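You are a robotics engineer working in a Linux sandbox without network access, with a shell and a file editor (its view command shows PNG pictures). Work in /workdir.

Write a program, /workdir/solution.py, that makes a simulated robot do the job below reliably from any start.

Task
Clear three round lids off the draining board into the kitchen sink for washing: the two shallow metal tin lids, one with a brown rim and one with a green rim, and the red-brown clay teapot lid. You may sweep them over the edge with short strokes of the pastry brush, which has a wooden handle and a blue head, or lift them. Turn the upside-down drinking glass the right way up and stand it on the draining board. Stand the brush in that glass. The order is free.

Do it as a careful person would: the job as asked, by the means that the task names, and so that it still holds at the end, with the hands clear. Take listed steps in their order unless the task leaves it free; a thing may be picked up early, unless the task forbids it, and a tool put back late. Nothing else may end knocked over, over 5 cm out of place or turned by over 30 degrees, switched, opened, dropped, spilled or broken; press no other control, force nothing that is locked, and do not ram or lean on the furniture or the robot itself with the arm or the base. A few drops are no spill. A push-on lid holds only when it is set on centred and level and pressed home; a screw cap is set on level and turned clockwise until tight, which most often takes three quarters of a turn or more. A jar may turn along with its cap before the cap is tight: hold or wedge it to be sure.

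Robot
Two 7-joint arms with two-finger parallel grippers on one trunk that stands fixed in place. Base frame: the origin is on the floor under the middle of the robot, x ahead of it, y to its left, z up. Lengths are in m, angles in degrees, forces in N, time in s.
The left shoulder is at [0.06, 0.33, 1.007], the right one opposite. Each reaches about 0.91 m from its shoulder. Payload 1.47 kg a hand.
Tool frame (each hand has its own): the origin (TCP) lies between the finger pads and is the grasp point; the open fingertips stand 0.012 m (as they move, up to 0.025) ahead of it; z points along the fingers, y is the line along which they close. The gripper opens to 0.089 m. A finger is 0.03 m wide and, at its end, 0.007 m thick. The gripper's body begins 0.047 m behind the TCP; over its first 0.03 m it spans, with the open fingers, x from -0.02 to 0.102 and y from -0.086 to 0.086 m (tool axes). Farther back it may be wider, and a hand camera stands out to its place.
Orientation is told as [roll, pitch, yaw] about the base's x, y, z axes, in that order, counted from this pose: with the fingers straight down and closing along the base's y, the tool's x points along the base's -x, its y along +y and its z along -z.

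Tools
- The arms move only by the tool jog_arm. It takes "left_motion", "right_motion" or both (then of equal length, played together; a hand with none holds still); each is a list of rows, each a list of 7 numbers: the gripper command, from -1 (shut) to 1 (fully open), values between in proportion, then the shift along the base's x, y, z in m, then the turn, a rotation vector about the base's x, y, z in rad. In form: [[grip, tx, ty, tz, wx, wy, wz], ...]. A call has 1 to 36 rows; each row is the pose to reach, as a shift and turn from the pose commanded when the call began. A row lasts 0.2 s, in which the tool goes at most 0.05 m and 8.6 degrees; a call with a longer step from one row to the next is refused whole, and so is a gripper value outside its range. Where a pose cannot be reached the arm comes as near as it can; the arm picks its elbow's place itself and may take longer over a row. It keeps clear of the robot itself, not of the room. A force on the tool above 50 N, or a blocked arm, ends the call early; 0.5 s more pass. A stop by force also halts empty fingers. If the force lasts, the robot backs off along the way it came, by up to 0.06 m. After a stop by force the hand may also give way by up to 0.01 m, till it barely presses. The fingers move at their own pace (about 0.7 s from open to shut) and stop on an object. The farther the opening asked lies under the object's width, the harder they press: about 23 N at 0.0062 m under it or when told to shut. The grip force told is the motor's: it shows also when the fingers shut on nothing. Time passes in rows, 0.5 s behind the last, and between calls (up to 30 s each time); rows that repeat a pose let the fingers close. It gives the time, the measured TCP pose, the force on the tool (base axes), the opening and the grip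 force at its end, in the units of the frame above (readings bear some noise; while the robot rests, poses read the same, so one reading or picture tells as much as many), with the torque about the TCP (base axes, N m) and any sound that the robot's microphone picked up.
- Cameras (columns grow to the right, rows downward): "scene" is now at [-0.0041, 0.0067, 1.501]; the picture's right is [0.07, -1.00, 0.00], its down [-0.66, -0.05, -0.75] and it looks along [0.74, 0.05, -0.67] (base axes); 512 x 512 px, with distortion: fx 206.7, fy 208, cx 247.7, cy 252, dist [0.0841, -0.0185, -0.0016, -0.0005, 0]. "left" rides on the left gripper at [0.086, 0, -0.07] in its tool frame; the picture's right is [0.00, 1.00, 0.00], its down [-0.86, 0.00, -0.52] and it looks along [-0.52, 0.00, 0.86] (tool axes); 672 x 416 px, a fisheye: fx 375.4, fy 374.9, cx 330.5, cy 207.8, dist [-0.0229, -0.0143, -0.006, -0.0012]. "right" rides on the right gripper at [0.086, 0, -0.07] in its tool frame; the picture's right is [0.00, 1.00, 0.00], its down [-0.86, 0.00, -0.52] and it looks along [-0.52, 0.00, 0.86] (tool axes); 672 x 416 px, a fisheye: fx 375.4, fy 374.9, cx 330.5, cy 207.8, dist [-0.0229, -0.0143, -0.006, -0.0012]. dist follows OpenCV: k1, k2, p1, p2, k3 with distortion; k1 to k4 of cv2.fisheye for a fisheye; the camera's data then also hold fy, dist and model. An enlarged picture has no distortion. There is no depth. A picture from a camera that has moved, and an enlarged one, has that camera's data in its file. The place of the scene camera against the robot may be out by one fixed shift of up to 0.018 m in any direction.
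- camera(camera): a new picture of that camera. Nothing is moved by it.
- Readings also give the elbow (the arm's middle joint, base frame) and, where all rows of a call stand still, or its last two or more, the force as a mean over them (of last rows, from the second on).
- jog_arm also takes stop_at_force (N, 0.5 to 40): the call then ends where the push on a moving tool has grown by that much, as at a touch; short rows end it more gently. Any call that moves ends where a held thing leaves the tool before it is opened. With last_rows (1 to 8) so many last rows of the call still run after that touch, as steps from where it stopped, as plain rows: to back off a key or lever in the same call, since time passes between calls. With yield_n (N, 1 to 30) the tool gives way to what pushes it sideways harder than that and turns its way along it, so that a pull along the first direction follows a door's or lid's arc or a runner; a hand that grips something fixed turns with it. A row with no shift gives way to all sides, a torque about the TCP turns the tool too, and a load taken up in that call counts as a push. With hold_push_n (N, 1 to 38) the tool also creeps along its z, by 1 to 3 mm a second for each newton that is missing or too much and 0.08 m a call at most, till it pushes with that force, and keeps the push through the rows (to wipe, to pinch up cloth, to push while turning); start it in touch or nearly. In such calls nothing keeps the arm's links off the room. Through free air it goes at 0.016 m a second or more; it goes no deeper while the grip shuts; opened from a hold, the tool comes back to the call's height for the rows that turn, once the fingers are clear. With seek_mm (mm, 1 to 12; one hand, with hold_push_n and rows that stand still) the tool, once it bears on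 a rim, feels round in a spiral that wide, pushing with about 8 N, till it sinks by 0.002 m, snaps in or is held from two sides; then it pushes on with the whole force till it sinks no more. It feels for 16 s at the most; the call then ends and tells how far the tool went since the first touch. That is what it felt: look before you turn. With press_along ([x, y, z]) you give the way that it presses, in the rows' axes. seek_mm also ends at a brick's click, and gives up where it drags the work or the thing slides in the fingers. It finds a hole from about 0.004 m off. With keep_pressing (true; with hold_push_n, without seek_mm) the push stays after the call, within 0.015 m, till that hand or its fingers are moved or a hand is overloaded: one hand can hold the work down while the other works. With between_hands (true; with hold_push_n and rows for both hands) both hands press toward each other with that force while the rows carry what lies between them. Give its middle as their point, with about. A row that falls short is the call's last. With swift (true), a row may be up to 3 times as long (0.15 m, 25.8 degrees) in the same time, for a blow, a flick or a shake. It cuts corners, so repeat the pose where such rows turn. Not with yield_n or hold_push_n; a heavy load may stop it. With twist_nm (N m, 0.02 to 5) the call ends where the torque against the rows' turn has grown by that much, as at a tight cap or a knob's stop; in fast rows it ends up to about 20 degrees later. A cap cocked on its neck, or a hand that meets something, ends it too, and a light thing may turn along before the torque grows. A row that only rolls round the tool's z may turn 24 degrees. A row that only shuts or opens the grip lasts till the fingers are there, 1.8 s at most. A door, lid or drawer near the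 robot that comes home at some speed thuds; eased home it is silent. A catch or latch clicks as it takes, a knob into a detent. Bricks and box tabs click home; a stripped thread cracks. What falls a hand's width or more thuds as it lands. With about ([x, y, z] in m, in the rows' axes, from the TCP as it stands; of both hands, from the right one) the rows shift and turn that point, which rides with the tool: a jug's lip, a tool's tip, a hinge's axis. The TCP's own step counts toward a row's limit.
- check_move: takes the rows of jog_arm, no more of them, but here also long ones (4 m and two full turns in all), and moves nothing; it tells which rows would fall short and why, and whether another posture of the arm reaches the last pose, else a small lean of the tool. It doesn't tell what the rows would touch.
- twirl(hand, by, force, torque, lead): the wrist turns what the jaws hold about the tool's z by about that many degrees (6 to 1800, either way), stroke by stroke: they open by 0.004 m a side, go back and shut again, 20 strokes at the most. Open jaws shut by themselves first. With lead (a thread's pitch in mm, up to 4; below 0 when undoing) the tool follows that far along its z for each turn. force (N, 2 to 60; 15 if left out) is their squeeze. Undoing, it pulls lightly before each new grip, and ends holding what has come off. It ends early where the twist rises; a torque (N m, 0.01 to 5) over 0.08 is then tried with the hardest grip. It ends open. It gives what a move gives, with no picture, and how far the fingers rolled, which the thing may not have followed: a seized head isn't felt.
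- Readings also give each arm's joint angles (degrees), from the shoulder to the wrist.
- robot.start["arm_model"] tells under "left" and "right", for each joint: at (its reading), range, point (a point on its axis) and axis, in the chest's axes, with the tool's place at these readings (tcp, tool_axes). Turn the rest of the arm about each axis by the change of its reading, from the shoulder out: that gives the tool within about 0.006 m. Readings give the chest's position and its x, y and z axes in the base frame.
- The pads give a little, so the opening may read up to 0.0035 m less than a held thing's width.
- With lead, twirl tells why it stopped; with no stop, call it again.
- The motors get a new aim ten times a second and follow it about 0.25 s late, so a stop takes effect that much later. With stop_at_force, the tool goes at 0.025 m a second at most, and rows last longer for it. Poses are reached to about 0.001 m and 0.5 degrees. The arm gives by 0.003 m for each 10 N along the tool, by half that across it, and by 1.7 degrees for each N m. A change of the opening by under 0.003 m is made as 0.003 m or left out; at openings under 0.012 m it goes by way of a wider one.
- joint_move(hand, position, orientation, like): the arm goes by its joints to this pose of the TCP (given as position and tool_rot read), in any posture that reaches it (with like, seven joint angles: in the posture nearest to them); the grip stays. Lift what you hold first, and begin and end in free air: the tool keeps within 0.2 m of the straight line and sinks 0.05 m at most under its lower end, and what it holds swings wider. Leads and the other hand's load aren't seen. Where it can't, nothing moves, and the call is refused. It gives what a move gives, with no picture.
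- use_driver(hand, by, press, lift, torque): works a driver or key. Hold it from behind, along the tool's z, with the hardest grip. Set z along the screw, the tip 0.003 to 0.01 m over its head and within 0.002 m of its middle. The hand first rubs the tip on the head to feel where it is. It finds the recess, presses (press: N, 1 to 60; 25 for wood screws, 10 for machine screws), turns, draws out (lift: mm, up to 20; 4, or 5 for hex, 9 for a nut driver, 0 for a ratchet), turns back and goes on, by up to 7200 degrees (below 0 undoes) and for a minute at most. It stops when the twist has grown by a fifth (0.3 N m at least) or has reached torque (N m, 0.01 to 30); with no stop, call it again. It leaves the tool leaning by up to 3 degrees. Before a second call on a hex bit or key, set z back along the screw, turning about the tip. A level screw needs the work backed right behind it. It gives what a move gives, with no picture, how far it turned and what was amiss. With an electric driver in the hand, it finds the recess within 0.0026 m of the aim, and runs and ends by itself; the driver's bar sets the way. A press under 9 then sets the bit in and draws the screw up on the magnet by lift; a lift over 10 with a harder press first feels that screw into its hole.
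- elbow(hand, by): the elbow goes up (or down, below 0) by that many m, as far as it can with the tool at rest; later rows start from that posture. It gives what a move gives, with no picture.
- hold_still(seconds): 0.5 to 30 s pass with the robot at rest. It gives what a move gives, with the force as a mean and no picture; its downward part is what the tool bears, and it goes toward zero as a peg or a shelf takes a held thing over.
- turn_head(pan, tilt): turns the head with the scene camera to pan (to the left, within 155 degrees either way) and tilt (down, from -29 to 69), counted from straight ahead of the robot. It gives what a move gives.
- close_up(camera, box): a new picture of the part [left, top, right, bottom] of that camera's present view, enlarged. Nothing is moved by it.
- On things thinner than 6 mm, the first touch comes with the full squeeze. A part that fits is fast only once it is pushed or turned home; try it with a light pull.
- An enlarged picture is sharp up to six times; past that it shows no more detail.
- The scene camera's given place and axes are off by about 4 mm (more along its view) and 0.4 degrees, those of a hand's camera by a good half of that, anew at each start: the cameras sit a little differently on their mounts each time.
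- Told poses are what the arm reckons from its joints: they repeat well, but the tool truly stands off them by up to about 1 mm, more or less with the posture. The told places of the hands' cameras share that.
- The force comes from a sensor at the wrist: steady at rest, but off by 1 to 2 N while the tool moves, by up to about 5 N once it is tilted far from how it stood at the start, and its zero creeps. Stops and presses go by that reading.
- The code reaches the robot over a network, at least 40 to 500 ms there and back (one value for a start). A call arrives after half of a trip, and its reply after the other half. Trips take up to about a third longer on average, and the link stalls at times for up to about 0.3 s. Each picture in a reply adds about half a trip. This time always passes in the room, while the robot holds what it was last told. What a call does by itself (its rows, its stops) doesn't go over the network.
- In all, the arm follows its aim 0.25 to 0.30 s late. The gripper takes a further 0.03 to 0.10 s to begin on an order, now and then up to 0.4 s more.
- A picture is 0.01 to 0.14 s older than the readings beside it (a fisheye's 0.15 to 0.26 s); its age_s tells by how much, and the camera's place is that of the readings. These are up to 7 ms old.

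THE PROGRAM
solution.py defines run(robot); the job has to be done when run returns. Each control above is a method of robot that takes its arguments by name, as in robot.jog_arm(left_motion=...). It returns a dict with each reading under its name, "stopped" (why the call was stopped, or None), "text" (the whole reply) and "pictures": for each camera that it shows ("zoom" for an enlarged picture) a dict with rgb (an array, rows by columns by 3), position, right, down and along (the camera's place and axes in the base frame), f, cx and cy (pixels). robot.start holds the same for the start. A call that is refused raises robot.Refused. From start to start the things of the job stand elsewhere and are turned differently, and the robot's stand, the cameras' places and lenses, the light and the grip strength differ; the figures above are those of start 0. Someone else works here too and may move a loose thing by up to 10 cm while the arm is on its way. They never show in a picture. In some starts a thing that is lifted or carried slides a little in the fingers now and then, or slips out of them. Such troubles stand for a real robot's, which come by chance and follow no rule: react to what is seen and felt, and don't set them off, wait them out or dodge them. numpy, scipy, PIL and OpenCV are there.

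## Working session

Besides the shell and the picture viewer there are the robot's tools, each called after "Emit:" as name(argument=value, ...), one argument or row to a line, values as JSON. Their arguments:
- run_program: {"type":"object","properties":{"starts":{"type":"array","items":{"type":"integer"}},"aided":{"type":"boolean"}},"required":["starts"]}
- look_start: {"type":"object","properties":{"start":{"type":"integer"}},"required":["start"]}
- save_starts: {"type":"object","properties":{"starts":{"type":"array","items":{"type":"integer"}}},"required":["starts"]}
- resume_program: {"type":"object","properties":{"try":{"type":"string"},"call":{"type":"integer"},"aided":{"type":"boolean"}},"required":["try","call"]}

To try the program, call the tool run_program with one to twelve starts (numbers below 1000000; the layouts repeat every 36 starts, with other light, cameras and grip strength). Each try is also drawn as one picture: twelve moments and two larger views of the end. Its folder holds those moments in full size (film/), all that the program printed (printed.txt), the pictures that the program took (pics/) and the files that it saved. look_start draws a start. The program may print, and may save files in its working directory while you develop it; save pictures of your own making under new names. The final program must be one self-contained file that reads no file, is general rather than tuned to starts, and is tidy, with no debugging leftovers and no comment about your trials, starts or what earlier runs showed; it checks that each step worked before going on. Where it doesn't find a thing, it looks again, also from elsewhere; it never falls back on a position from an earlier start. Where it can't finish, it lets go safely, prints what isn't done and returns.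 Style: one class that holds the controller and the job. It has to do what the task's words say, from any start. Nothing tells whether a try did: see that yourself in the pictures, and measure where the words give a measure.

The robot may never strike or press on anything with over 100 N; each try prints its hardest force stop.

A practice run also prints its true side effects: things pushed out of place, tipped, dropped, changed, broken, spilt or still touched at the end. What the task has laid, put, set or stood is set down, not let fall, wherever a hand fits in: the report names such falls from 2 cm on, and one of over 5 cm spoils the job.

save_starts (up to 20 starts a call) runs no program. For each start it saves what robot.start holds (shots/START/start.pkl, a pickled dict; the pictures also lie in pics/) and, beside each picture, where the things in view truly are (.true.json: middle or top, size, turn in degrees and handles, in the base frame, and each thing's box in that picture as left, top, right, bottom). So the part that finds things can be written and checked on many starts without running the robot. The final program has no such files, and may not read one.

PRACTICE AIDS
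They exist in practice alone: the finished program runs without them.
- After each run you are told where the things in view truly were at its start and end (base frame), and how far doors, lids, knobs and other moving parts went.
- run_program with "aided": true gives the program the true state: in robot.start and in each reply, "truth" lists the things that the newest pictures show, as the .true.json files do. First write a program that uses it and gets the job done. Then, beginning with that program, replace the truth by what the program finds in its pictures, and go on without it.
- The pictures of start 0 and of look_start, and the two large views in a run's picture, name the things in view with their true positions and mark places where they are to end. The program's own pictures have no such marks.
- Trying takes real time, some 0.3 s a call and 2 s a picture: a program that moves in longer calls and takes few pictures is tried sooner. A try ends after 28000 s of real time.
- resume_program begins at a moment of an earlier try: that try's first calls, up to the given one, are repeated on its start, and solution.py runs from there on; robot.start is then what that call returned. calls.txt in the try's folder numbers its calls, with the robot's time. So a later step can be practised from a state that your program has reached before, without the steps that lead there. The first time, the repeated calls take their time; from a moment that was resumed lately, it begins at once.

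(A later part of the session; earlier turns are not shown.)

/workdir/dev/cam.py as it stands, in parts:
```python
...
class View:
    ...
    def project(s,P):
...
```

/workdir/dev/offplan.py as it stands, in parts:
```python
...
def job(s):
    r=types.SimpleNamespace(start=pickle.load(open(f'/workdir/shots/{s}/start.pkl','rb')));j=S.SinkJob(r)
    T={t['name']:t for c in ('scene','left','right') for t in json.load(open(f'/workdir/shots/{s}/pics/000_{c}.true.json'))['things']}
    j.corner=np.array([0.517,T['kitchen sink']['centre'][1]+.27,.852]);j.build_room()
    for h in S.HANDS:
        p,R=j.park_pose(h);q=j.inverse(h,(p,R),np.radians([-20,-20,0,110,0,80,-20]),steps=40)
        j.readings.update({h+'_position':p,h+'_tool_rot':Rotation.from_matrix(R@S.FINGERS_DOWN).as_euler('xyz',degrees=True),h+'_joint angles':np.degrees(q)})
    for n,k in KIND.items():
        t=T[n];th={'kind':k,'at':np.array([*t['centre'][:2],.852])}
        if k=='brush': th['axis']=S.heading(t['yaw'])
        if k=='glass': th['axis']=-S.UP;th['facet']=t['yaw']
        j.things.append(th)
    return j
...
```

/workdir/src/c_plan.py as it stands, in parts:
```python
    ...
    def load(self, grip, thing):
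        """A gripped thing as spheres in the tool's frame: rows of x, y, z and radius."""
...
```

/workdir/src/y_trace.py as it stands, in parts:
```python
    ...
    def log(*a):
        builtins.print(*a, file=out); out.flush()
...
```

Emit:
run_program(
  starts=[1,2,4,6,7,8,9,10,11,12,13,14],
  aided=true,
)

```text
start 1: the program ran to its end; ended at 291 s after 128 calls; force stops 0; side effects: none; picture: runs/008_start1/film.png
truly, at the start (base frame, m): coffee bean tin lid middle [0.581, 0.033, 0.858], turned 128.0 degrees; kitchen sink middle [0.775, -0.32, 0.746], turned -90.0 degrees; ground coffee tin lid middle [0.583, 0.16, 0.858], turned -105.0 degrees; teapot lid middle [0.725, 0.009, 0.867], turned -117.0 degrees; drinking glass middle [0.83, 0.205, 0.902], turned -90.0 degrees; draining board top [0.66, 0.08, 0.852], turned -90.0 degrees; pastry brush middle [0.718, 0.239, 0.858], turned -68.0 degrees
truly, at the end (base frame, m): coffee bean tin lid middle [0.723, -0.438, 0.689], turned 85.0 degrees; kitchen sink middle [0.775, -0.32, 0.746], turned -90.0 degrees; ground coffee tin lid middle [0.722, -0.207, 0.689], turned -138.0 degrees; teapot lid middle [0.722, -0.322, 0.698], turned -143.0 degrees; drinking glass middle [0.657, 0.058, 0.902], turned 127.0 degrees; draining board top [0.66, 0.08, 0.852], turned -90.0 degrees; pastry brush middle [0.672, 0.027, 0.96], turned 114.0 degrees; gas stove knob middle [0.59, 0.462, 0.736], turned to 0.0 degrees (shut 0.0, open 150.0); kettle lid middle [0.658, 0.769, 0.905], turned to -0.0 degrees (shut 0.0, open 82.0); frying pan middle [0.71, 0.545, 0.843], turned 170.0 degrees
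truly, parts that move: gas stove knob turns from 0 (shut) to 150 (open) degrees: 0 at the start, 0 to 0 on the way, 0 at the end; kettle lid turns from 0 (shut) to 82 (open) degrees: -0 at the start, -0 to -0 on the way, -0 at the end; sink unit cutlery drawer slides from 0 (shut) to 389 (open) mm: 0 at the start, 0 to 0 on the way, 0 at the end; microwave door turns from 0 (shut) to 95 (open) degrees: 0 at the start, 0 to 0 on the way, 0 at the end; hot water tap turns from 0 (shut) to 120 (open) degrees: 0 at the start, 0 to 0 on the way, 0 at the end; sink unit cupboard right door turns from 0 (shut) to 100 (open) degrees: 0 at the start, 0 to 0 on the way, 0 at the end; sink unit cupboard left door turns from 0 (shut) to 100 (open) degrees: 0 at the start, 0 to 0 on the way, 0 at the end; gas cock turns from 0 (shut) to 90 (open) degrees: 0 at the start, 0 to 0 on the way, 0 at the end
Starting again from a new look: the left hand does not hold the brush
Done: the lids are in the sink and the brush stands in the upright glass.

start 2: the program ran to its end; ended at 244 s after 116 calls; force stops 0; side effects: none; picture: runs/008_start2/film.png
truly, at the start (base frame, m): coffee bean tin lid middle [0.563, -0.007, 0.858], turned 39.0 degrees; kitchen sink middle [0.775, -0.32, 0.746], turned -90.0 degrees; ground coffee tin lid middle [0.564, 0.142, 0.858], turned -169.0 degrees; teapot lid middle [0.706, 0.021, 0.867], turned -69.0 degrees; drinking glass middle [0.83, 0.205, 0.902], turned -90.0 degrees; draining board top [0.66, 0.08, 0.852], turned -90.0 degrees; pastry brush middle [0.605, 0.299, 0.857], turned -179.0 degrees
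truly, at the end (base frame, m): coffee bean tin lid middle [0.723, -0.437, 0.689], turned 0.0 degrees; kitchen sink middle [0.775, -0.32, 0.746], turned -90.0 degrees; ground coffee tin lid middle [0.722, -0.322, 0.689], turned 143.0 degrees; teapot lid middle [0.721, -0.206, 0.698], turned -87.0 degrees; drinking glass middle [0.652, 0.079, 0.902], turned 124.0 degrees; draining board top [0.66, 0.08, 0.852], turned -90.0 degrees; pastry brush middle [0.663, 0.046, 0.962], turned 108.0 degrees; gas stove knob middle [0.59, 0.462, 0.736], turned to 0.0 degrees (shut 0.0, open 150.0); kettle lid middle [0.658, 0.769, 0.905], turned to -0.0 degrees (shut 0.0, open 82.0); frying pan middle [0.71, 0.545, 0.843], turned 170.0 degrees
truly, parts that move: gas stove knob turns from 0 (shut) to 150 (open) degrees: 0 at the start, 0 to 0 on the way, 0 at the end; kettle lid turns from 0 (shut) to 82 (open) degrees: -0 at the start, -0 to -0 on the way, -0 at the end; sink unit cutlery drawer slides from 0 (shut) to 389 (open) mm: 0 at the start, 0 to 0 on the way, 0 at the end; sink unit cupboard left door turns from 0 (shut) to 100 (open) degrees: 0 at the start, 0 to 0 on the way, 0 at the end; cold water tap turns from 0 (shut) to 120 (open) degrees: 0 at the start, 0 to 0 on the way, 0 at the end; microwave door turns from 0 (shut) to 95 (open) degrees: 0 at the start, 0 to 0 on the way, 0 at the end; sink unit cupboard right door turns from 0 (shut) to 100 (open) degrees: 0 at the start, 0 to 0 on the way, 0 at the end; gas cock turns from 0 (shut) to 90 (open) degrees: 0 at the start, 0 to 0 on the way, 0 at the end
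Done: the lids are in the sink and the brush stands in the upright glass.

start 4: the program ran to its end; ended at 290 s after 140 calls; force stops 0; side effects: none; picture: runs/008_start4/film.png
truly, at the start (base frame, m): coffee bean tin lid middle [0.574, 0.038, 0.858], turned 134.0 degrees; kitchen sink middle [0.775, -0.32, 0.746], turned -90.0 degrees; ground coffee tin lid middle [0.621, 0.172, 0.858], turned 119.0 degrees; teapot lid middle [0.757, 0.001, 0.867], turned 76.0 degrees; drinking glass middle [0.83, 0.205, 0.902], turned -90.0 degrees; draining board top [0.66, 0.08, 0.852], turned -90.0 degrees; pastry brush middle [0.609, 0.317, 0.858], turned 177.0 degrees
truly, at the end (base frame, m): coffee bean tin lid middle [0.722, -0.437, 0.689], turned 89.0 degrees; kitchen sink middle [0.775, -0.32, 0.746], turned -90.0 degrees; ground coffee tin lid middle [0.722, -0.207, 0.689], turned 78.0 degrees; teapot lid middle [0.723, -0.322, 0.698], turned 97.0 degrees; drinking glass middle [0.652, 0.08, 0.902], turned 124.0 degrees; draining board top [0.66, 0.08, 0.852], turned -90.0 degrees; pastry brush middle [0.663, 0.049, 0.956], turned 108.0 degrees; gas stove knob middle [0.59, 0.462, 0.736], turned to 0.0 degrees (shut 0.0, open 150.0); kettle lid middle [0.658, 0.769, 0.905], turned to -0.0 degrees (shut 0.0, open 82.0); frying pan middle [0.71, 0.545, 0.843], turned 170.0 degrees
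truly, parts that move: gas stove knob turns from 0 (shut) to 150 (open) degrees: 0 at the start, 0 to 0 on the way, 0 at the end; kettle lid turns from 0 (shut) to 82 (open) degrees: -0 at the start, -0 to -0 on the way, -0 at the end; sink unit cutlery drawer slides from 0 (shut) to 389 (open) mm: 0 at the start, 0 to 0 on the way, 0 at the end; microwave door turns from 0 (shut) to 95 (open) degrees: 0 at the start, 0 to 0 on the way, 0 at the end; hot water tap turns from 0 (shut) to 120 (open) degrees: 0 at the start, 0 to 0 on the way, 0 at the end; sink unit cupboard right door turns from 0 (shut) to 100 (open) degrees: 0 at the start, 0 to 0 on the way, 0 at the end; sink unit cupboard left door turns from 0 (shut) to 100 (open) degrees: 0 at the start, 0 to 0 on the way, 0 at the end; gas cock turns from 0 (shut) to 90 (open) degrees: 0 at the start, 0 to 0 on the way, 0 at the end
Starting again from a new look: the right hand does not hold the tin lid
Done: the lids are in the sink and the brush stands in the upright glass.

start 6: the program ran to its end; ended at 290 s after 141 calls; force stops 0; side effects: none; picture: runs/008_start6/film.png
truly, at the start (base frame, m): coffee bean tin lid middle [0.564, -0.007, 0.858], turned -77.0 degrees; kitchen sink middle [0.775, -0.32, 0.746], turned -90.0 degrees; ground coffee tin lid middle [0.56, 0.153, 0.858], turned -109.0 degrees; teapot lid middle [0.683, 0.012, 0.867], turned 30.0 degrees; drinking glass middle [0.83, 0.205, 0.902], turned -90.0 degrees; draining board top [0.66, 0.08, 0.852], turned -90.0 degrees; pastry brush middle [0.661, 0.199, 0.858], turned 81.0 degrees
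truly, at the end (base frame, m): coffee bean tin lid middle [0.724, -0.438, 0.689], turned -122.0 degrees; kitchen sink middle [0.775, -0.32, 0.746], turned -90.0 degrees; ground coffee tin lid middle [0.722, -0.207, 0.689], turned -144.0 degrees; teapot lid middle [0.722, -0.322, 0.698], turned 46.0 degrees; drinking glass middle [0.686, 0.047, 0.902], turned 121.0 degrees; draining board top [0.66, 0.08, 0.852], turned -90.0 degrees; pastry brush middle [0.688, 0.042, 0.967], turned -69.0 degrees; gas stove knob middle [0.59, 0.462, 0.736], turned to 0.0 degrees (shut 0.0, open 150.0); kettle lid middle [0.658, 0.769, 0.905], turned to -0.0 degrees (shut 0.0, open 82.0); frying pan middle [0.71, 0.545, 0.843], turned 170.0 degrees
truly, parts that move: gas stove knob turns from 0 (shut) to 150 (open) degrees: 0 at the start, 0 to 0 on the way, 0 at the end; kettle lid turns from 0 (shut) to 82 (open) degrees: -0 at the start, -0 to -0 on the way, -0 at the end; sink unit cutlery drawer slides from 0 (shut) to 389 (open) mm: 0 at the start, 0 to 0 on the way, 0 at the end; sink unit cupboard left door turns from 0 (shut) to 100 (open) degrees: 0 at the start, 0 to 0 on the way, 0 at the end; microwave door turns from 0 (shut) to 95 (open) degrees: 0 at the start, 0 to 0 on the way, 0 at the end; sink unit cupboard right door turns from 0 (shut) to 100 (open) degrees: 0 at the start, 0 to 0 on the way, 0 at the end; gas cock turns from 0 (shut) to 90 (open) degrees: 0 at the start, 0 to 0 on the way, 0 at the end
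Starting again from a new look: the right hand does not hold the tin lid
Done: the lids are in the sink and the brush stands in the upright glass.

start 7: the program ran to its end; ended at 305 s after 129 calls; force stops 0; side effects: none; picture: runs/008_start7/film.png
truly, at the start (base frame, m): coffee bean tin lid middle [0.616, 0.043, 0.858], turned -74.0 degrees; kitchen sink middle [0.775, -0.27, 0.746], turned -90.0 degrees; ground coffee tin lid middle [0.703, 0.239, 0.858], turned 31.0 degrees; teapot lid middle [0.584, 0.188, 0.867], turned -170.0 degrees; drinking glass middle [0.83, 0.255, 0.902], turned -90.0 degrees; draining board top [0.66, 0.13, 0.852], turned -90.0 degrees; pastry brush middle [0.605, 0.362, 0.858], turned 171.0 degrees
truly, at the end (base frame, m): coffee bean tin lid middle [0.723, -0.384, 0.689], turned -117.0 degrees; kitchen sink middle [0.775, -0.27, 0.746], turned -90.0 degrees; ground coffee tin lid middle [0.722, -0.156, 0.689], turned -4.0 degrees; teapot lid middle [0.722, -0.272, 0.698], turned 150.0 degrees; drinking glass middle [0.654, 0.133, 0.902], turned 128.0 degrees; draining board top [0.66, 0.13, 0.852], turned -90.0 degrees; pastry brush middle [0.654, 0.13, 0.967], turned -70.0 degrees; microwave door middle [0.631, -0.822, 1.046], turned to 0.0 degrees (shut 0.0, open 95.0); gas stove knob middle [0.59, 0.512, 0.736], turned to 0.0 degrees (shut 0.0, open 150.0)
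truly, parts that move: gas stove knob turns from 0 (shut) to 150 (open) degrees: 0 at the start, 0 to 0 on the way, 0 at the end; microwave door turns from 0 (shut) to 95 (open) degrees: 0 at the start, 0 to 0 on the way, 0 at the end; sink unit cutlery drawer slides from 0 (shut) to 389 (open) mm: 0 at the start, 0 to 0 on the way, 0 at the end; cold water tap turns from 0 (shut) to 120 (open) degrees: 0 at the start, 0 to 0 on the way, 0 at the end; sink unit cupboard right door turns from 0 (shut) to 100 (open) degrees: 0 at the start, 0 to 0 on the way, 0 at the end; sink unit cupboard left door turns from 0 (shut) to 100 (open) degrees: 0 at the start, 0 to 0 on the way, 0 at the end; gas cock turns from 0 (shut) to 90 (open) degrees: 0 at the start, 0 to 0 on the way, 0 at the end
Done: the lids are in the sink and the brush stands in the upright glass.

start 8: the program ran to its end; ended at 316 s after 142 calls; force stops 0; side effects: none; picture: runs/008_start8/film.png
truly, at the start (base frame, m): coffee bean tin lid middle [0.558, 0.023, 0.858], turned 177.0 degrees; kitchen sink middle [0.775, -0.32, 0.746], turned -90.0 degrees; ground coffee tin lid middle [0.556, 0.163, 0.858], turned 177.0 degrees; teapot lid middle [0.733, 0.034, 0.867], turned 156.0 degrees; drinking glass middle [0.83, 0.205, 0.902], turned -90.0 degrees; draining board top [0.66, 0.08, 0.852], turned -90.0 degrees; pastry brush middle [0.723, 0.222, 0.858], turned 77.0 degrees
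truly, at the end (base frame, m): coffee bean tin lid middle [0.722, -0.438, 0.689], turned 135.0 degrees; kitchen sink middle [0.775, -0.32, 0.746], turned -90.0 degrees; ground coffee tin lid middle [0.722, -0.322, 0.689], turned 128.0 degrees; teapot lid middle [0.723, -0.207, 0.698], turned 138.0 degrees; drinking glass middle [0.648, 0.053, 0.902], turned 123.0 degrees; draining board top [0.66, 0.08, 0.852], turned -90.0 degrees; pastry brush middle [0.658, 0.02, 0.964], turned 108.0 degrees; gas stove knob middle [0.59, 0.462, 0.736], turned to 0.0 degrees (shut 0.0, open 150.0); kettle lid middle [0.658, 0.769, 0.905], turned to -0.0 degrees (shut 0.0, open 82.0); frying pan middle [0.71, 0.545, 0.843], turned 170.0 degrees
truly, parts that move: gas stove knob turns from 0 (shut) to 150 (open) degrees: 0 at the start, 0 to 0 on the way, 0 at the end; kettle lid turns from 0 (shut) to 82 (open) degrees: -0 at the start, -0 to -0 on the way, -0 at the end; sink unit cutlery drawer slides from 0 (shut) to 389 (open) mm: 0 at the start, 0 to 0 on the way, 0 at the end; sink unit cupboard left door turns from 0 (shut) to 100 (open) degrees: 0 at the start, 0 to 0 on the way, 0 at the end; cold water tap turns from 0 (shut) to 120 (open) degrees: 0 at the start, 0 to 0 on the way, 0 at the end; microwave door turns from 0 (shut) to 95 (open) degrees: 0 at the start, 0 to 0 on the way, 0 at the end; sink unit cupboard right door turns from 0 (shut) to 100 (open) degrees: 0 at the start, 0 to 0 on the way, 0 at the end; gas cock turns from 0 (shut) to 90 (open) degrees: 0 at the start, 0 to 0 on the way, 0 at the end
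Starting again from a new look: the left hand did not get there (stopped in row 3 (left hand): the held thing left the tool; the commanded pose is now the measured one)
Done: the lids are in the sink and the brush stands in the upright glass.

start 9: the program ran to its end; ended at 240 s after 115 calls; force stops 0; side effects: none; picture: runs/008_start9/film.png
truly, at the start (base frame, m): coffee bean tin lid middle [0.565, 0.005, 0.858], turned -176.0 degrees; kitchen sink middle [0.775, -0.32, 0.746], turned -90.0 degrees; ground coffee tin lid middle [0.667, 0.171, 0.858], turned 159.0 degrees; teapot lid middle [0.755, -0.003, 0.867], turned -41.0 degrees; drinking glass middle [0.83, 0.205, 0.902], turned -90.0 degrees; draining board top [0.66, 0.08, 0.852], turned -90.0 degrees; pastry brush middle [0.638, 0.291, 0.858], turned -1.0 degrees
truly, at the end (base frame, m): coffee bean tin lid middle [0.723, -0.438, 0.689], turned 143.0 degrees; kitchen sink middle [0.775, -0.32, 0.746], turned -90.0 degrees; ground coffee tin lid middle [0.711, -0.219, 0.689], turned -162.0 degrees; teapot lid middle [0.722, -0.323, 0.698], turned -21.0 degrees; drinking glass middle [0.652, 0.08, 0.902], turned 125.0 degrees; draining board top [0.66, 0.08, 0.852], turned -90.0 degrees; pastry brush middle [0.662, 0.046, 0.961], turned 106.0 degrees; gas stove knob middle [0.59, 0.462, 0.736], turned to 0.0 degrees (shut 0.0, open 150.0); frying pan middle [0.71, 0.545, 0.843], turned 170.0 degrees; kettle lid middle [0.658, 0.769, 0.905], turned to -0.0 degrees (shut 0.0, open 82.0)
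truly, parts that move: gas stove knob turns from 0 (shut) to 150 (open) degrees: 0 at the start, 0 to 0 on the way, 0 at the end; kettle lid turns from 0 (shut) to 82 (open) degrees: -0 at the start, -0 to -0 on the way, -0 at the end; sink unit cutlery drawer slides from 0 (shut) to 389 (open) mm: 0 at the start, 0 to 0 on the way, 0 at the end; sink unit cupboard left door turns from 0 (shut) to 100 (open) degrees: 0 at the start, 0 to 0 on the way, 0 at the end; cold water tap turns from 0 (shut) to 120 (open) degrees: 0 at the start, 0 to 0 on the way, 0 at the end; microwave door turns from 0 (shut) to 95 (open) degrees: 0 at the start, 0 to 0 on the way, 0 at the end; sink unit cupboard right door turns from 0 (shut) to 100 (open) degrees: 0 at the start, 0 to 0 on the way, 0 at the end; gas cock turns from 0 (shut) to 90 (open) degrees: 0 at the start, 0 to 0 on the way, 0 at the end
Done: the lids are in the sink and the brush stands in the upright glass.

start 10: the program ran to its end; ended at 251 s after 112 calls; force stops 0; side effects: none; picture: runs/008_start10/film.png
truly, at the start (base frame, m): coffee bean tin lid middle [0.566, 0.02, 0.858], turned -99.0 degrees; kitchen sink middle [0.775, -0.32, 0.746], turned -90.0 degrees; ground coffee tin lid middle [0.688, 0.126, 0.858], turned 30.0 degrees; teapot lid middle [0.708, -0.012, 0.867], turned 146.0 degrees; drinking glass middle [0.83, 0.205, 0.902], turned -90.0 degrees; draining board top [0.66, 0.08, 0.852], turned -90.0 degrees; pastry brush middle [0.595, 0.334, 0.857], turned -168.0 degrees
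truly, at the end (base frame, m): coffee bean tin lid middle [0.722, -0.437, 0.689], turned -134.0 degrees; kitchen sink middle [0.775, -0.32, 0.746], turned -90.0 degrees; ground coffee tin lid middle [0.705, -0.21, 0.689], turned 33.0 degrees; teapot lid middle [0.722, -0.322, 0.698], turned 165.0 degrees; drinking glass middle [0.65, 0.08, 0.902], turned 124.0 degrees; draining board top [0.66, 0.08, 0.852], turned -90.0 degrees; pastry brush middle [0.66, 0.046, 0.964], turned 108.0 degrees; gas stove knob middle [0.59, 0.462, 0.736], turned to 0.0 degrees (shut 0.0, open 150.0); kettle lid middle [0.658, 0.769, 0.905], turned to -0.0 degrees (shut 0.0, open 82.0); frying pan middle [0.71, 0.545, 0.843], turned 170.0 degrees
truly, parts that move: gas stove knob turns from 0 (shut) to 150 (open) degrees: 0 at the start, 0 to 0 on the way, 0 at the end; kettle lid turns from 0 (shut) to 82 (open) degrees: -0 at the start, -0 to -0 on the way, -0 at the end; sink unit cutlery drawer slides from 0 (shut) to 389 (open) mm: 0 at the start, 0 to 0 on the way, 0 at the end; sink unit cupboard left door turns from 0 (shut) to 100 (open) degrees: 0 at the start, 0 to 0 on the way, 0 at the end; cold water tap turns from 0 (shut) to 120 (open) degrees: 0 at the start, 0 to 0 on the way, 0 at the end; microwave door turns from 0 (shut) to 95 (open) degrees: 0 at the start, 0 to 0 on the way, 0 at the end; sink unit cupboard right door turns from 0 (shut) to 100 (open) degrees: 0 at the start, 0 to 0 on the way, 0 at the end; gas cock turns from 0 (shut) to 90 (open) degrees: 0 at the start, 0 to 0 on the way, 0 at the end
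Done: the lids are in the sink and the brush stands in the upright glass.

start 11: the program ran to its end; ended at 296 s after 128 calls; force stops 0; side effects: none; picture: runs/008_start11/film.png
truly, at the start (base frame, m): coffee bean tin lid middle [0.574, -0.009, 0.858], turned 28.0 degrees; kitchen sink middle [0.775, -0.32, 0.746], turned -90.0 degrees; ground coffee tin lid middle [0.554, 0.177, 0.858], turned 176.0 degrees; teapot lid middle [0.7, -0.01, 0.867], turned 1.0 degrees; drinking glass middle [0.83, 0.205, 0.902], turned -90.0 degrees; draining board top [0.66, 0.08, 0.852], turned -90.0 degrees; pastry brush middle [0.693, 0.195, 0.858], turned 127.0 degrees
truly, at the end (base frame, m): coffee bean tin lid middle [0.722, -0.438, 0.689], turned -12.0 degrees; kitchen sink middle [0.775, -0.32, 0.746], turned -90.0 degrees; ground coffee tin lid middle [0.722, -0.208, 0.689], turned 141.0 degrees; teapot lid middle [0.723, -0.322, 0.698], turned 20.0 degrees; drinking glass middle [0.628, 0.04, 0.902], turned 123.0 degrees; draining board top [0.66, 0.08, 0.852], turned -90.0 degrees; pastry brush middle [0.639, 0.009, 0.956], turned 108.0 degrees; gas stove knob middle [0.59, 0.462, 0.736], turned to 0.0 degrees (shut 0.0, open 150.0); kettle lid middle [0.658, 0.769, 0.905], turned to -0.0 degrees (shut 0.0, open 82.0); frying pan middle [0.71, 0.545, 0.843], turned 170.0 degrees
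truly, parts that move: gas stove knob turns from 0 (shut) to 150 (open) degrees: 0 at the start, 0 to 0 on the way, 0 at the end; kettle lid turns from 0 (shut) to 82 (open) degrees: -0 at the start, -0 to -0 on the way, -0 at the end; sink unit cutlery drawer slides from 0 (shut) to 389 (open) mm: 0 at the start, 0 to 0 on the way, 0 at the end; sink unit cupboard left door turns from 0 (shut) to 100 (open) degrees: 0 at the start, 0 to 0 on the way, 0 at the end; cold water tap turns from 0 (shut) to 120 (open) degrees: 0 at the start, 0 to 0 on the way, 0 at the end; microwave door turns from 0 (shut) to 95 (open) degrees: 0 at the start, 0 to 0 on the way, 0 at the end; sink unit cupboard right door turns from 0 (shut) to 100 (open) degrees: 0 at the start, 0 to 0 on the way, 0 at the end; gas cock turns from 0 (shut) to 90 (open) degrees: 0 at the start, 0 to 0 on the way, 0 at the end
Done: the lids are in the sink and the brush stands in the upright glass.

start 12: the program ran to its end; ended at 275 s after 128 calls; force stops 0; side effects: none; picture: runs/008_start12/film.png
truly, at the start (base frame, m): coffee bean tin lid middle [0.63, 0.017, 0.858], turned 50.0 degrees; kitchen sink middle [0.775, -0.32, 0.746], turned -90.0 degrees; ground coffee tin lid middle [0.594, 0.145, 0.858], turned -158.0 degrees; teapot lid middle [0.767, 0.079, 0.867], turned -178.0 degrees; drinking glass middle [0.83, 0.205, 0.902], turned -90.0 degrees; draining board top [0.66, 0.08, 0.852], turned -90.0 degrees; pastry brush middle [0.6, 0.236, 0.857], turned -178.0 degrees
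truly, at the end (base frame, m): coffee bean tin lid middle [0.721, -0.437, 0.689], turned 11.0 degrees; kitchen sink middle [0.775, -0.32, 0.746], turned -90.0 degrees; ground coffee tin lid middle [0.722, -0.321, 0.689], turned 161.0 degrees; teapot lid middle [0.723, -0.206, 0.698], turned 151.0 degrees; drinking glass middle [0.652, 0.041, 0.902], turned 122.0 degrees; draining board top [0.66, 0.08, 0.852], turned -90.0 degrees; pastry brush middle [0.664, 0.01, 0.956], turned 107.0 degrees; gas stove knob middle [0.59, 0.462, 0.736], turned to 0.0 degrees (shut 0.0, open 150.0); kettle lid middle [0.658, 0.769, 0.905], turned to -0.0 degrees (shut 0.0, open 82.0); frying pan middle [0.71, 0.545, 0.843], turned 170.0 degrees
truly, parts that move: gas stove knob turns from 0 (shut) to 150 (open) degrees: 0 at the start, 0 to 0 on the way, 0 at the end; kettle lid turns from 0 (shut) to 82 (open) degrees: -0 at the start, -0 to -0 on the way, -0 at the end; sink unit cutlery drawer slides from 0 (shut) to 389 (open) mm: 0 at the start, 0 to 0 on the way, 0 at the end; cold water tap turns from 0 (shut) to 120 (open) degrees: 0 at the start, 0 to 0 on the way, 0 at the end; microwave door turns from 0 (shut) to 95 (open) degrees: 0 at the start, 0 to 0 on the way, 0 at the end; sink unit cupboard right door turns from 0 (shut) to 100 (open) degrees: 0 at the start, 0 to 0 on the way, 0 at the end; sink unit cupboard left door turns from 0 (shut) to 100 (open) degrees: 0 at the start, 0 to 0 on the way, 0 at the end; gas cock turns from 0 (shut) to 90 (open) degrees: 0 at the start, 0 to 0 on the way, 0 at the end
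Done: the lids are in the sink and the brush stands in the upright glass.

start 13: the program ran to its end; ended at 276 s after 140 calls; force stops 0; side effects: none; picture: runs/008_start13/film.png
truly, at the start (base frame, m): coffee bean tin lid middle [0.647, 0.038, 0.858], turned 21.0 degrees; kitchen sink middle [0.775, -0.32, 0.746], turned -90.0 degrees; ground coffee tin lid middle [0.577, 0.176, 0.858], turned 76.0 degrees; teapot lid middle [0.765, 0.08, 0.867], turned -2.0 degrees; drinking glass middle [0.83, 0.205, 0.902], turned -90.0 degrees; draining board top [0.66, 0.08, 0.852], turned -90.0 degrees; pastry brush middle [0.794, 0.308, 0.858], turned 14.0 degrees
truly, at the end (base frame, m): coffee bean tin lid middle [0.722, -0.437, 0.689], turned -20.0 degrees; kitchen sink middle [0.775, -0.32, 0.746], turned -90.0 degrees; ground coffee tin lid middle [0.721, -0.321, 0.689], turned -12.0 degrees; teapot lid middle [0.722, -0.208, 0.698], turned -27.0 degrees; drinking glass middle [0.652, 0.08, 0.902], turned 125.0 degrees; draining board top [0.66, 0.08, 0.852], turned -90.0 degrees; pastry brush middle [0.663, 0.047, 0.961], turned 109.0 degrees; gas stove knob middle [0.59, 0.462, 0.736], turned to 0.0 degrees (shut 0.0, open 150.0); kettle lid middle [0.658, 0.769, 0.905], turned to -0.0 degrees (shut 0.0, open 82.0); frying pan middle [0.71, 0.545, 0.843], turned 170.0 degrees
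truly, parts that move: gas stove knob turns from 0 (shut) to 150 (open) degrees: 0 at the start, 0 to 0 on the way, 0 at the end; kettle lid turns from 0 (shut) to 82 (open) degrees: -0 at the start, -0 to -0 on the way, -0 at the end; sink unit cutlery drawer slides from 0 (shut) to 389 (open) mm: 0 at the start, 0 to 0 on the way, 0 at the end; cold water tap turns from 0 (shut) to 120 (open) degrees: 0 at the start, 0 to 0 on the way, 0 at the end; microwave door turns from 0 (shut) to 95 (open) degrees: 0 at the start, 0 to 0 on the way, 0 at the end; sink unit cupboard right door turns from 0 (shut) to 100 (open) degrees: 0 at the start, 0 to 0 on the way, 0 at the end; sink unit cupboard left door turns from 0 (shut) to 100 (open) degrees: 0 at the start, 0 to 0 on the way, 0 at the end; gas cock turns from 0 (shut) to 90 (open) degrees: 0 at the start, 0 to 0 on the way, 0 at the end
Starting again from a new look: the right hand does not hold the teapot lid
Done: the lids are in the sink and the brush stands in the upright glass.

start 14: the program ran to its end; ended at 272 s after 139 calls; force stops 0; side effects: none; picture: runs/008_start14/film.png
truly, at the start (base frame, m): coffee bean tin lid middle [0.572, 0.066, 0.858], turned 58.0 degrees; kitchen sink middle [0.775, -0.27, 0.746], turned -90.0 degrees; ground coffee tin lid middle [0.592, 0.226, 0.858], turned 66.0 degrees; teapot lid middle [0.721, 0.157, 0.867], turned -38.0 degrees; drinking glass middle [0.83, 0.255, 0.902], turned -90.0 degrees; draining board top [0.66, 0.13, 0.852], turned -90.0 degrees; pastry brush middle [0.67, 0.39, 0.857], turned 166.0 degrees
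truly, at the end (base frame, m): coffee bean tin lid middle [0.722, -0.387, 0.689], turned 17.0 degrees; kitchen sink middle [0.775, -0.27, 0.746], turned -90.0 degrees; ground coffee tin lid middle [0.72, -0.272, 0.689], turned 27.0 degrees; teapot lid middle [0.721, -0.156, 0.698], turned -70.0 degrees; drinking glass middle [0.653, 0.131, 0.902], turned 128.0 degrees; draining board top [0.66, 0.13, 0.852], turned -90.0 degrees; pastry brush middle [0.655, 0.124, 0.967], turned -70.0 degrees; microwave door middle [0.631, -0.822, 1.046], turned to 0.0 degrees (shut 0.0, open 95.0); gas stove knob middle [0.59, 0.512, 0.736], turned to 0.0 degrees (shut 0.0, open 150.0)
truly, parts that move: gas stove knob turns from 0 (shut) to 150 (open) degrees: 0 at the start, 0 to 0 on the way, 0 at the end; microwave door turns from 0 (shut) to 95 (open) degrees: 0 at the start, 0 to 0 on the way, 0 at the end; sink unit cutlery drawer slides from 0 (shut) to 389 (open) mm: 0 at the start, 0 to 0 on the way, 0 at the end; sink unit cupboard left door turns from 0 (shut) to 100 (open) degrees: 0 at the start, 0 to 0 on the way, 0 at the end; cold water tap turns from 0 (shut) to 120 (open) degrees: 0 at the start, 0 to 0 on the way, 0 at the end; sink unit cupboard right door turns from 0 (shut) to 100 (open) degrees: 0 at the start, 0 to 0 on the way, 0 at the end; hot water tap turns from 0 (shut) to 120 (open) degrees: 0 at the start, 0 to 0 on the way, 0 at the end; gas cock turns from 0 (shut) to 90 (open) degrees: 0 at the start, 0 to 0 on the way, 0 at the end
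Starting again from a new look: the right hand does not hold the tin lid
Done: the lids are in the sink and the brush stands in the upright glass.
```

```bash
cd /workdir && for s in 1 4 6 8 13 14; do echo "== $s"; grep -B4 -A0 "Starting again" runs/008_start$s/trace.txt | cut -c1-230; done
python3 - <<'EOF'
import json,numpy as np
N=["coffee bean tin lid","ground coffee tin lid","teapot lid","pastry brush","drinking glass"]
for s in (1,2,4,6,7,8,9,10,11,12,13,14):
    L=json.load(open(f'runs/008_start{s}/log.json'));last={}
    for i,e in enumerate(L):
        for t in e['truth']:
            if t['name'] in N:
                c=np.array(t['centre'])
                if t['name'] in last and e['tag'] in('tin','teapot','glass','brush') and np.linalg.norm(c-last[t['name']][0])>.004 and c[2]>.8:
                    print(s,i,e['tag'],'MOVED before hover look',t['name'],last[t['name']],c,t['yaw'],t['tilt'])
                last[t['name']]=(c,t['yaw'])
EOF
```

```text
== 1
   212.8 l n4 [0.697, 0.2899, 0.8974] [-0.1, -0.3, -67.8] F[-0.2, 0.1, -0.1] T[-0.02, -0.01, -0.01] w0.0422 q[-12, 39, 22, 77, -14, 67, 124]   
   216.2 l n13 [0.6974, 0.2903, 0.8765] [0.1, 0.1, -67.8] F[-0.1, 0.1, 0.1] T[-0.04, 0.0, 0.0] w0.0422 q[-11, 40, 21, 78, -15, 65, 124] stopped in row 13 (left hand): TOUCH along as t  
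   217.3 l n1 [0.6974, 0.2901, 0.8774] [0.1, 0.1, -67.8] F[-0.2, 0.1, -0.5] T[-0.03, -0.02, -0.01] w0.0422 q[-11, 40, 21, 78, -15, 65, 124]   
   219.0 l n2 [0.6975, 0.2901, 0.8775] [0.1, 0.1, -67.8] F[-0.4, 0.2, -0.3] T[-0.04, -0.04, -0.01] w0.0 q[-11, 40, 21, 78, -15, 65, 124]   
Starting again from a new look: the left hand does not hold the brush
== 4
    87.3 r n4 [0.6236, 0.1333, 0.9056] [-0.1, 11.9, -168.2] F[-0.1, 0.3, 0.7] T[-0.04, 0.01, -0.01] w0.0295 q[29, 53, 25, 54, -28, 67, 40]   
    92.0 r n14 [0.6246, 0.1334, 0.8798] [0.0, 12.3, -168.2] F[-0.1, 0.1, 1.9] T[-0.02, 0.02, 0.0] w0.03 q[28, 54, 24, 58, -29, 63, 41] stopped in row 14 (right hand): TOUCH along as   
    93.7 r n1 [0.6245, 0.1331, 0.8819] [0.0, 12.4, -168.2] F[0.0, 0.0, 0.6] T[0.01, 0.02, 0.01] w0.0295 q[28, 53, 24, 58, -28, 63, 41]   
    95.0 r n2 [0.6245, 0.1331, 0.8819] [0.0, 12.4, -168.2] F[0.1, -0.1, 0.6] T[0.01, 0.04, 0.01] w0.0 q[28, 53, 24, 58, -28, 63, 41]   
Starting again from a new look: the right hand does not hold the tin lid
== 6
    14.5 r n4 [0.5848, -0.0395, 0.9026] [-0.1, -0.2, -147.4] F[-0.1, -0.2, 0.1] T[0.03, -0.01, -0.01] w0.0296 q[10, 30, 24, 89, -13, 64, 4]   
    17.9 r n14 [0.585, -0.0394, 0.8767] [-0.1, -0.1, -147.4] F[0.1, 0.0, 0.3] T[0.01, 0.01, 0.01] w0.0296 q[11, 32, 23, 91, -14, 60, 5]   
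    18.7 r n1 [0.5843, -0.0397, 0.8776] [-0.1, -0.1, -147.4] F[0.1, -0.2, 0.0] T[0.03, 0.01, 0.0] w0.0296 q[10, 32, 23, 91, -14, 60, 5]   
    19.9 r n2 [0.5843, -0.0397, 0.8776] [-0.1, -0.1, -146.9] F[0.1, 0.0, -0.1] T[0.0, 0.02, 0.0] w0.0 q[10, 32, 23, 91, -14, 60, 4]   
Starting again from a new look: the right hand does not hold the tin lid
== 8
   201.1 l n13 [0.7169, 0.1928, 0.8763] [0.1, -0.3, -103.2] F[0.1, 0.7, 0.3] T[-0.05, 0.0, -0.02] w0.042 q[-2, 48, 24, 65, -18, 71, 97] stopped in row 13 (left hand): TOUCH along as t  
   202.1 l n1 [0.7163, 0.1927, 0.8776] [0.2, -0.4, -103.2] F[-0.3, 0.3, 0.1] T[-0.06, -0.05, -0.01] w0.042 q[-2, 48, 24, 65, -18, 71, 97]   
   203.6 l n2 [0.7164, 0.1928, 0.8781] [0.2, -0.4, -103.2] F[-0.2, 0.4, 0.8] T[-0.04, 0.02, 0.0] w0.0167 q[-2, 48, 24, 65, -18, 71, 97]   
   205.2 l n3 [0.7162, 0.1923, 0.925] [0.0, 0.1, -102.7] F[0.0, 0.3, 0.1] T[-0.06, 0.0, 0.0] w0.0 q[-1, 47, 24, 59, -18, 78, 97] stopped in row 3 (left hand): the held thing left the tool; the commanded pose is now the measured on
Starting again from a new look: the left hand did not get there (stopped in row 3 (left hand): the held thing left the tool; the commanded pose is now the measured one)
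== 13
   110.7 r n4 [0.6169, 0.039, 0.9111] [0.0, 0.0, -146.6] F[0.0, -0.1, 0.4] T[0.01, 0.0, 0.02] w0.0381 q[20, 46, 23, 62, -17, 75, 8]   
   114.1 r n14 [0.6169, 0.0389, 0.8848] [0.1, -0.1, -146.1] F[-0.2, 0.0, 0.3] T[0.01, -0.03, 0.01] w0.0381 q[20, 47, 23, 65, -17, 72, 8]   
   115.0 r n1 [0.6168, 0.0392, 0.888] [0.0, -0.1, -146.1] F[0.0, -0.2, 0.2] T[0.04, 0.0, 0.0] w0.0381 q[20, 47, 23, 64, -17, 72, 8]   
   116.4 r n2 [0.6168, 0.0393, 0.8879] [0.0, -0.1, -146.1] F[-0.1, -0.2, 0.2] T[0.03, -0.01, 0.01] w0.0 q[20, 47, 23, 64, -17, 72, 8]   
Starting again from a new look: the right hand does not hold the teapot lid
== 14
    14.7 r n4 [0.5963, 0.035, 0.9019] [-0.2, -0.2, -141.9] F[0.2, 0.4, 0.0] T[-0.07, 0.04, 0.01] w0.03 q[18, 42, 24, 72, -17, 70, 5]   
    18.2 r n13 [0.5955, 0.0357, 0.8769] [-0.1, -0.1, -142.3] F[-0.2, 0.2, 1.0] T[-0.02, -0.02, 0.01] w0.03 q[18, 43, 24, 74, -17, 67, 6] stopped in row 13 (right hand): TOUCH along as   
    19.0 r n1 [0.5955, 0.0356, 0.8777] [-0.2, -0.2, -142.3] F[0.0, 0.0, 0.1] T[0.0, -0.01, 0.01] w0.03 q[18, 43, 24, 74, -17, 67, 6]   
    20.4 r n2 [0.5954, 0.0357, 0.8778] [0.1, 0.3, -142.3] F[0.0, 0.0, 0.2] T[0.0, 0.01, 0.01] w0.0 q[18, 42, 24, 75, -17, 66, 6]   
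Starting again from a new look: the right hand does not hold the tin lid
2 13 brush MOVED before hover look pastry brush (array([0.605, 0.299, 0.857]), -179.0) [0.619 0.227 0.858] -160.0 0
2 14 brush MOVED before hover look pastry brush (array([0.619, 0.227, 0.858]), -160.0) [0.622 0.214 0.858] -158.0 0
```

```bash
cd /workdir && python3 - <<'EOF'
import json,numpy as np
N=["coffee bean tin lid","ground coffee tin lid","teapot lid","pastry brush","drinking glass"]
for s,nm in ((1,N[3]),(2,N[3]),(4,N[1]),(6,N[0]),(8,N[3]),(13,N[2]),(14,N[0])):
    L=json.load(open(f'runs/008_start{s}/log.json'));last=None
    print('==',s,nm)
    for i,e in enumerate(L):
        for t in e['truth']:
            if t['name']==nm:
                c=np.array(t['centre'])
                if last is None or np.linalg.norm(c-last)>.002 or e['camera']!='scene' and e['tag'] and e['tag'] in nm.replace('pastry ',''):
                    h=e['camera']
                    print(i,h,e['tag'],e['readings']['time_s'],c,t['yaw'],t['tilt'], '' if h=='scene' else (e['readings'][h+'_position'],round(float(np.linalg.norm(c-e['readings'][h+'_position'])),3)), '' if last is None else round(float(np.linalg.norm(c-last)),3))
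                last=c
EOF
grep -n "plan_brush" -A6 runs/008_start2/trace.txt | cut -c1-170 | head -30
```

```text
== 1 pastry brush
0 scene survey 8.0 [0.718 0.239 0.858] -68.0 0  
15 left brush 210.5 [0.718 0.239 0.858] -68.0 0 ([0.6982, 0.2898, 0.9411], 0.099) 0.0
16 scene survey 226.2 [0.647 0.26  0.857] -86.0 0  0.074
17 left brush 232.8 [0.647 0.26  0.857] -86.0 0 ([0.6433, 0.3149, 0.9405], 0.1) 0.0
18 scene aim 259.1 [0.656 0.063 1.08 ] 137.0 90  0.298
20 scene leaning 275.8 [0.66  0.052 0.967] 111.0 83  0.114
21 scene survey 290.7 [0.672 0.027 0.96 ] 114.0 65  0.029
== 2 pastry brush
0 scene survey 7.8 [0.605 0.299 0.857] -179.0 0  
13 left brush 189.7 [0.619 0.227 0.858] -160.0 0 ([0.6603, 0.2998, 0.9408], 0.118) 0.073
14 left brush 191.5 [0.622 0.214 0.858] -158.0 0 ([0.6709, 0.2456, 0.9408], 0.101) 0.013
15 left brush 192.9 [0.622 0.214 0.858] -158.0 0 ([0.6726, 0.235, 0.9412], 0.1) 0.0
16 scene aim 214.7 [0.652 0.082 1.084] -69.0 93  0.263
18 scene leaning 230.4 [0.654 0.074 0.967] 111.0 88  0.117
19 scene survey 243.9 [0.663 0.046 0.962] 108.0 69  0.03
== 4 ground coffee tin lid
0 scene survey 7.6 [0.621 0.172 0.858] 119.0 0  
1 right tin 14.0 [0.621 0.172 0.858] 119.0 0 ([0.5965, 0.0064, 0.9449], 0.189) 0.0
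7 right tin 85.5 [0.621 0.172 0.858] 119.0 0 ([0.6237, 0.1336, 0.948], 0.098) 0.0
8 scene survey 100.3 [0.655 0.218 0.858] 119.0 0  0.057
9 left tin 105.9 [0.655 0.218 0.858] 119.0 0 ([0.6486, 0.1795, 0.9447], 0.095) 0.0
10 scene survey 130.2 [0.617 0.04  0.858] 102.0 0  0.182
11 right tin 136.6 [0.617 0.04  0.858] 102.0 0 ([0.638, 0.0081, 0.9458], 0.096) 0.0
12 right  158.8 [ 0.722 -0.207  0.689] 78.0 0 ([0.7293, -0.2441, 0.7836], 0.102) 0.317
== 6 coffee bean tin lid
0 scene survey 7.4 [ 0.564 -0.007  0.858] -77.0 0  
1 right tin 12.9 [ 0.564 -0.007  0.858] -77.0 0 ([0.5855, -0.0393, 0.9453], 0.096) 0.0
2 scene survey 25.1 [0.569 0.061 0.858] -78.0 0  0.068
3 right tin 31.9 [0.569 0.061 0.858] -78.0 0 ([0.593, 0.0311, 0.9458], 0.096) 0.0
4 right  55.5 [ 0.724 -0.438  0.689] -122.0 0 ([0.7158, -0.4748, 0.7818], 0.1) 0.549
9 right tin 101.8 [ 0.724 -0.438  0.689] -122.0 0 ([0.5692, 0.115, 0.9452], 0.629) 0.0
== 8 pastry brush
0 scene survey 7.8 [0.723 0.222 0.858] 77.0 0  
13 left brush 195.6 [0.723 0.222 0.858] 77.0 0 ([0.7162, 0.1926, 0.9404], 0.088) 0.0
14 scene survey 211.6 [0.719 0.222 0.858] 80.0 0  0.004
15 left brush 217.6 [0.719 0.222 0.858] 80.0 0 ([0.7138, 0.1921, 0.9404], 0.088) 0.0
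16 scene survey 260.6 [0.652 0.276 0.857] 180.0 0  0.086
17 left brush 264.4 [0.652 0.276 0.857] 180.0 0 ([0.7069, 0.2761, 0.9415], 0.101) 0.0
18 scene aim 285.5 [0.649 0.052 1.08 ] -67.0 94  0.316
20 scene leaning 301.2 [0.651 0.044 0.967] 121.0 89  0.113
21 scene survey 315.3 [0.658 0.02  0.964] 108.0 74  0.025
== 13 teapot lid
0 scene survey 7.5 [0.765 0.08  0.867] -2.0 0  
7 left teapot 82.5 [0.765 0.08  0.867] -2.0 0 ([0.7572, 0.0823, 0.9567], 0.09) 0.0
8 scene survey 103.3 [0.617 0.039 0.867] -10.0 0  0.154
9 right teapot 109.1 [0.617 0.039 0.867] -10.0 0 ([0.6173, 0.0391, 0.9535], 0.087) 0.0
10 scene survey 121.3 [0.711 0.008 0.867] -10.0 0  0.099
11 right teapot 127.3 [0.711 0.008 0.867] -10.0 0 ([0.7038, 0.0036, 0.956], 0.089) 0.0
12 right  147.2 [ 0.722 -0.208  0.698] -27.0 0 ([0.7142, -0.2085, 0.7969], 0.099) 0.274
== 14 coffee bean tin lid
0 scene survey 7.3 [0.572 0.066 0.858] 58.0 0  
1 right tin 13.2 [0.572 0.066 0.858] 58.0 0 ([0.5954, 0.0353, 0.9462], 0.096) 0.0
2 scene survey 25.8 [0.624 0.091 0.858] 57.0 0  0.058
3 right tin 32.8 [0.624 0.091 0.858] 57.0 0 ([0.6185, 0.0521, 0.9449], 0.095) 0.0
4 right  55.6 [ 0.722 -0.387  0.689] 17.0 0 ([0.6929, -0.4113, 0.7827], 0.101) 0.516
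6 right tin 67.1 [ 0.722 -0.387  0.689] 17.0 0 ([0.6147, 0.1933, 0.9499], 0.645) 0.0
73:plan_brush brush [0.605 0.299 0.852] left lean 0 final True napp 1 nway 5 0.0s
74-   186.6 l n2 [0.4303, 0.4596, 1.1293] [0.3, 9.7, -179.8] F[-0.1, -0.3, 0.3] T[0.05, 0.0, 0.0] w0.0424 q[-31, -23, 7, 115, 7, 79, -25]   
75-   189.7 l n12 [0.6603, 0.2998, 0.9408] [0.1, 0.2, -179.3] F[0.4, -0.6, 0.0] T[0.08, 0.07, -0.01] w0.0424 q[-14, 28, 21, 86, -11, 68, 10]   
76:plan_brush brush [0.619 0.227 0.852] left lean 0 final True napp 1 nway 5 0.0s
77-   191.5 l n4 [0.6709, 0.2456, 0.9408] [-0.1, -0.3, -159.6] F[0.4, -0.5, -0.1] T[0.08, 0.07, -0.01] w0.0424 q[-6, 32, 18, 80, -10, 71, 34]   
78:plan_brush brush [0.622 0.214 0.852] left lean 0 final True napp 1 nway 5 0.0s
79-   192.9 l n1 [0.6726, 0.235, 0.9412] [0.0, 0.2, -158.2] F[0.1, -0.6, -0.1] T[0.08, 0.02, -0.01] w0.0424 q[-4, 32, 18, 79, -10, 70, 36]   
80:plan_brush brush [0.622 0.214 0.852] left lean 0 final True napp 1 nway 5 0.0s
81-   194.7 l n4 [0.673, 0.2346, 0.8976] [-0.1, -0.1, -158.2] F[0.7, -0.3, 1.0] T[0.04, 0.12, 0.0] w0.0424 q[-4, 34, 18, 83, -11, 65, 37]   
82-   197.9 l n13 [0.673, 0.2346, 0.8772] [-0.1, -0.2, -157.7] F[0.1, -0.5, 0.7] T[0.06, 0.05, -0.01] w0.0424 q[-4, 35, 17, 84, -11, 62, 38] stopped in row 12 (left hand)
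83-   198.8 l n1 [0.6727, 0.2346, 0.878] [-0.1, -0.2, -157.7] F[0.4, -0.3, 0.2] T[0.05, 0.07, -0.01] w0.0424 q[-4, 35, 17, 84, -11, 62, 38]   
84-   200.3 l n2 [0.6727, 0.2345, 0.8787] [0.0, -0.2, -157.7] F[-0.8, -0.7, 1.5] T[0.09, 0.0, 0.0] w0.0173 q[-4, 35, 17, 84, -11, 62, 38]   
85-   201.6 l n3 [0.6728, 0.2341, 0.9249] [0.0, 0.2, -158.1] F[0.5, -0.3, -0.5] T[0.06, 0.06, 0.0] w0.0173 q[-4, 32, 17, 81, -10, 68, 37]   
86-   203.1 l n4 [0.6731, 0.2347, 0.9968] [-0.1, 0.0, -158.1] F[0.1, -0.3, 0.0] T[0.07, -0.01, -0.01] w0.0173 q[-3, 31, 17, 70, -9, 80, 36]   
```

```bash
cd /workdir && cat > dev/data.py <<'EOF'
import json,glob,os,numpy as np
from PIL import Image
KIND={"coffee bean tin lid": "tin", "ground coffee tin lid": "tin", "teapot lid": "teapot", "pastry brush": "brush", "drinking glass": "glass"}
def load(path):
    c=json.load(open(path.replace('.png','.json')));c['rgb']=np.array(Image.open(path).convert('RGB'));return c
def entries(pattern='runs/00[78]_*'):
    out=[]
    for d in sorted(glob.glob('/workdir/'+pattern)):
        if not os.path.exists(d+'/log.json'): continue
        L=json.load(open(d+'/log.json'));P=[p for p in sorted(glob.glob(d+'/pics/*.png')) if not os.path.basename(p).startswith('000_')]
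        if len(L)!=len(P): print('mismatch',d,len(L),len(P));continue
        sink=[t for e in L for t in e['truth'] if t['name']=='kitchen sink']
        for i,(e,p) in enumerate(zip(L,P)):
            e.update(path=p,run=os.path.basename(d),i=i,edge=sink[0]['centre'][1]+.27 if sink else None);out.append(e)
    return out
def true(e,name):
    return next((t for t in e['truth'] if t['name']==name),None)
def sheet(ims,cols,out,labels=None):
    from PIL import ImageDraw
    W=max(m.shape[1] for m in ims);H=max(m.shape[0] for m in ims)
    o=Image.new('RGB',(W*cols,H*((len(ims)+cols-1)//cols)))
    for i,m in enumerate(ims):
        m=Image.fromarray(np.ascontiguousarray(m).astype(np.uint8)).convert('RGB')
        if labels: ImageDraw.Draw(m).text((2,2),str(labels[i]),fill=(255,255,0))
        o.paste(m,((i%cols)*W,(i//cols)*H))
    o.save(out)
EOF
python3 - <<'EOF'
import sys;sys.path.insert(0,'dev')
from data import *;from cam import View;import cv2
E=entries();ims=[];lab=[]
for want in (180,0):
  seen=set()
  for e in E:
    g=true(e,'drinking glass')
    if e['tag']=='survey' and g and abs(g['tilt']-want)<5 and e['run'] not in seen:
        seen.add(e['run']);v=View(load(e['path']));c=v.project(g['centre'])
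        ims.append(cv2.resize(cv2.getRectSubPix(v.rgb,(100,130),tuple(map(float,c))),None,fx=2,fy=2,interpolation=cv2.INTER_CUBIC));lab.append(e['run'][4:])
  ims.append(np.zeros((10,10,3)));lab.append('')
sheet(ims,8,'tmp/m.png',lab)
ims=[];lab=[]
for e in E:
    if e['tag']=='glass':
        g=true(e,'drinking glass');v=View(load(e['path']));c=v.project(g['centre'])
        ims.append(cv2.resize(cv2.getRectSubPix(v.rgb,(220,220),tuple(map(float,c-(0,20)))),None,fx=1.45,fy=1.45,interpolation=cv2.INTER_CUBIC));lab.append(e['run'][4:])
sheet(ims,5,'tmp/m2.png',lab)
EOF
```

```text
(no output)
```

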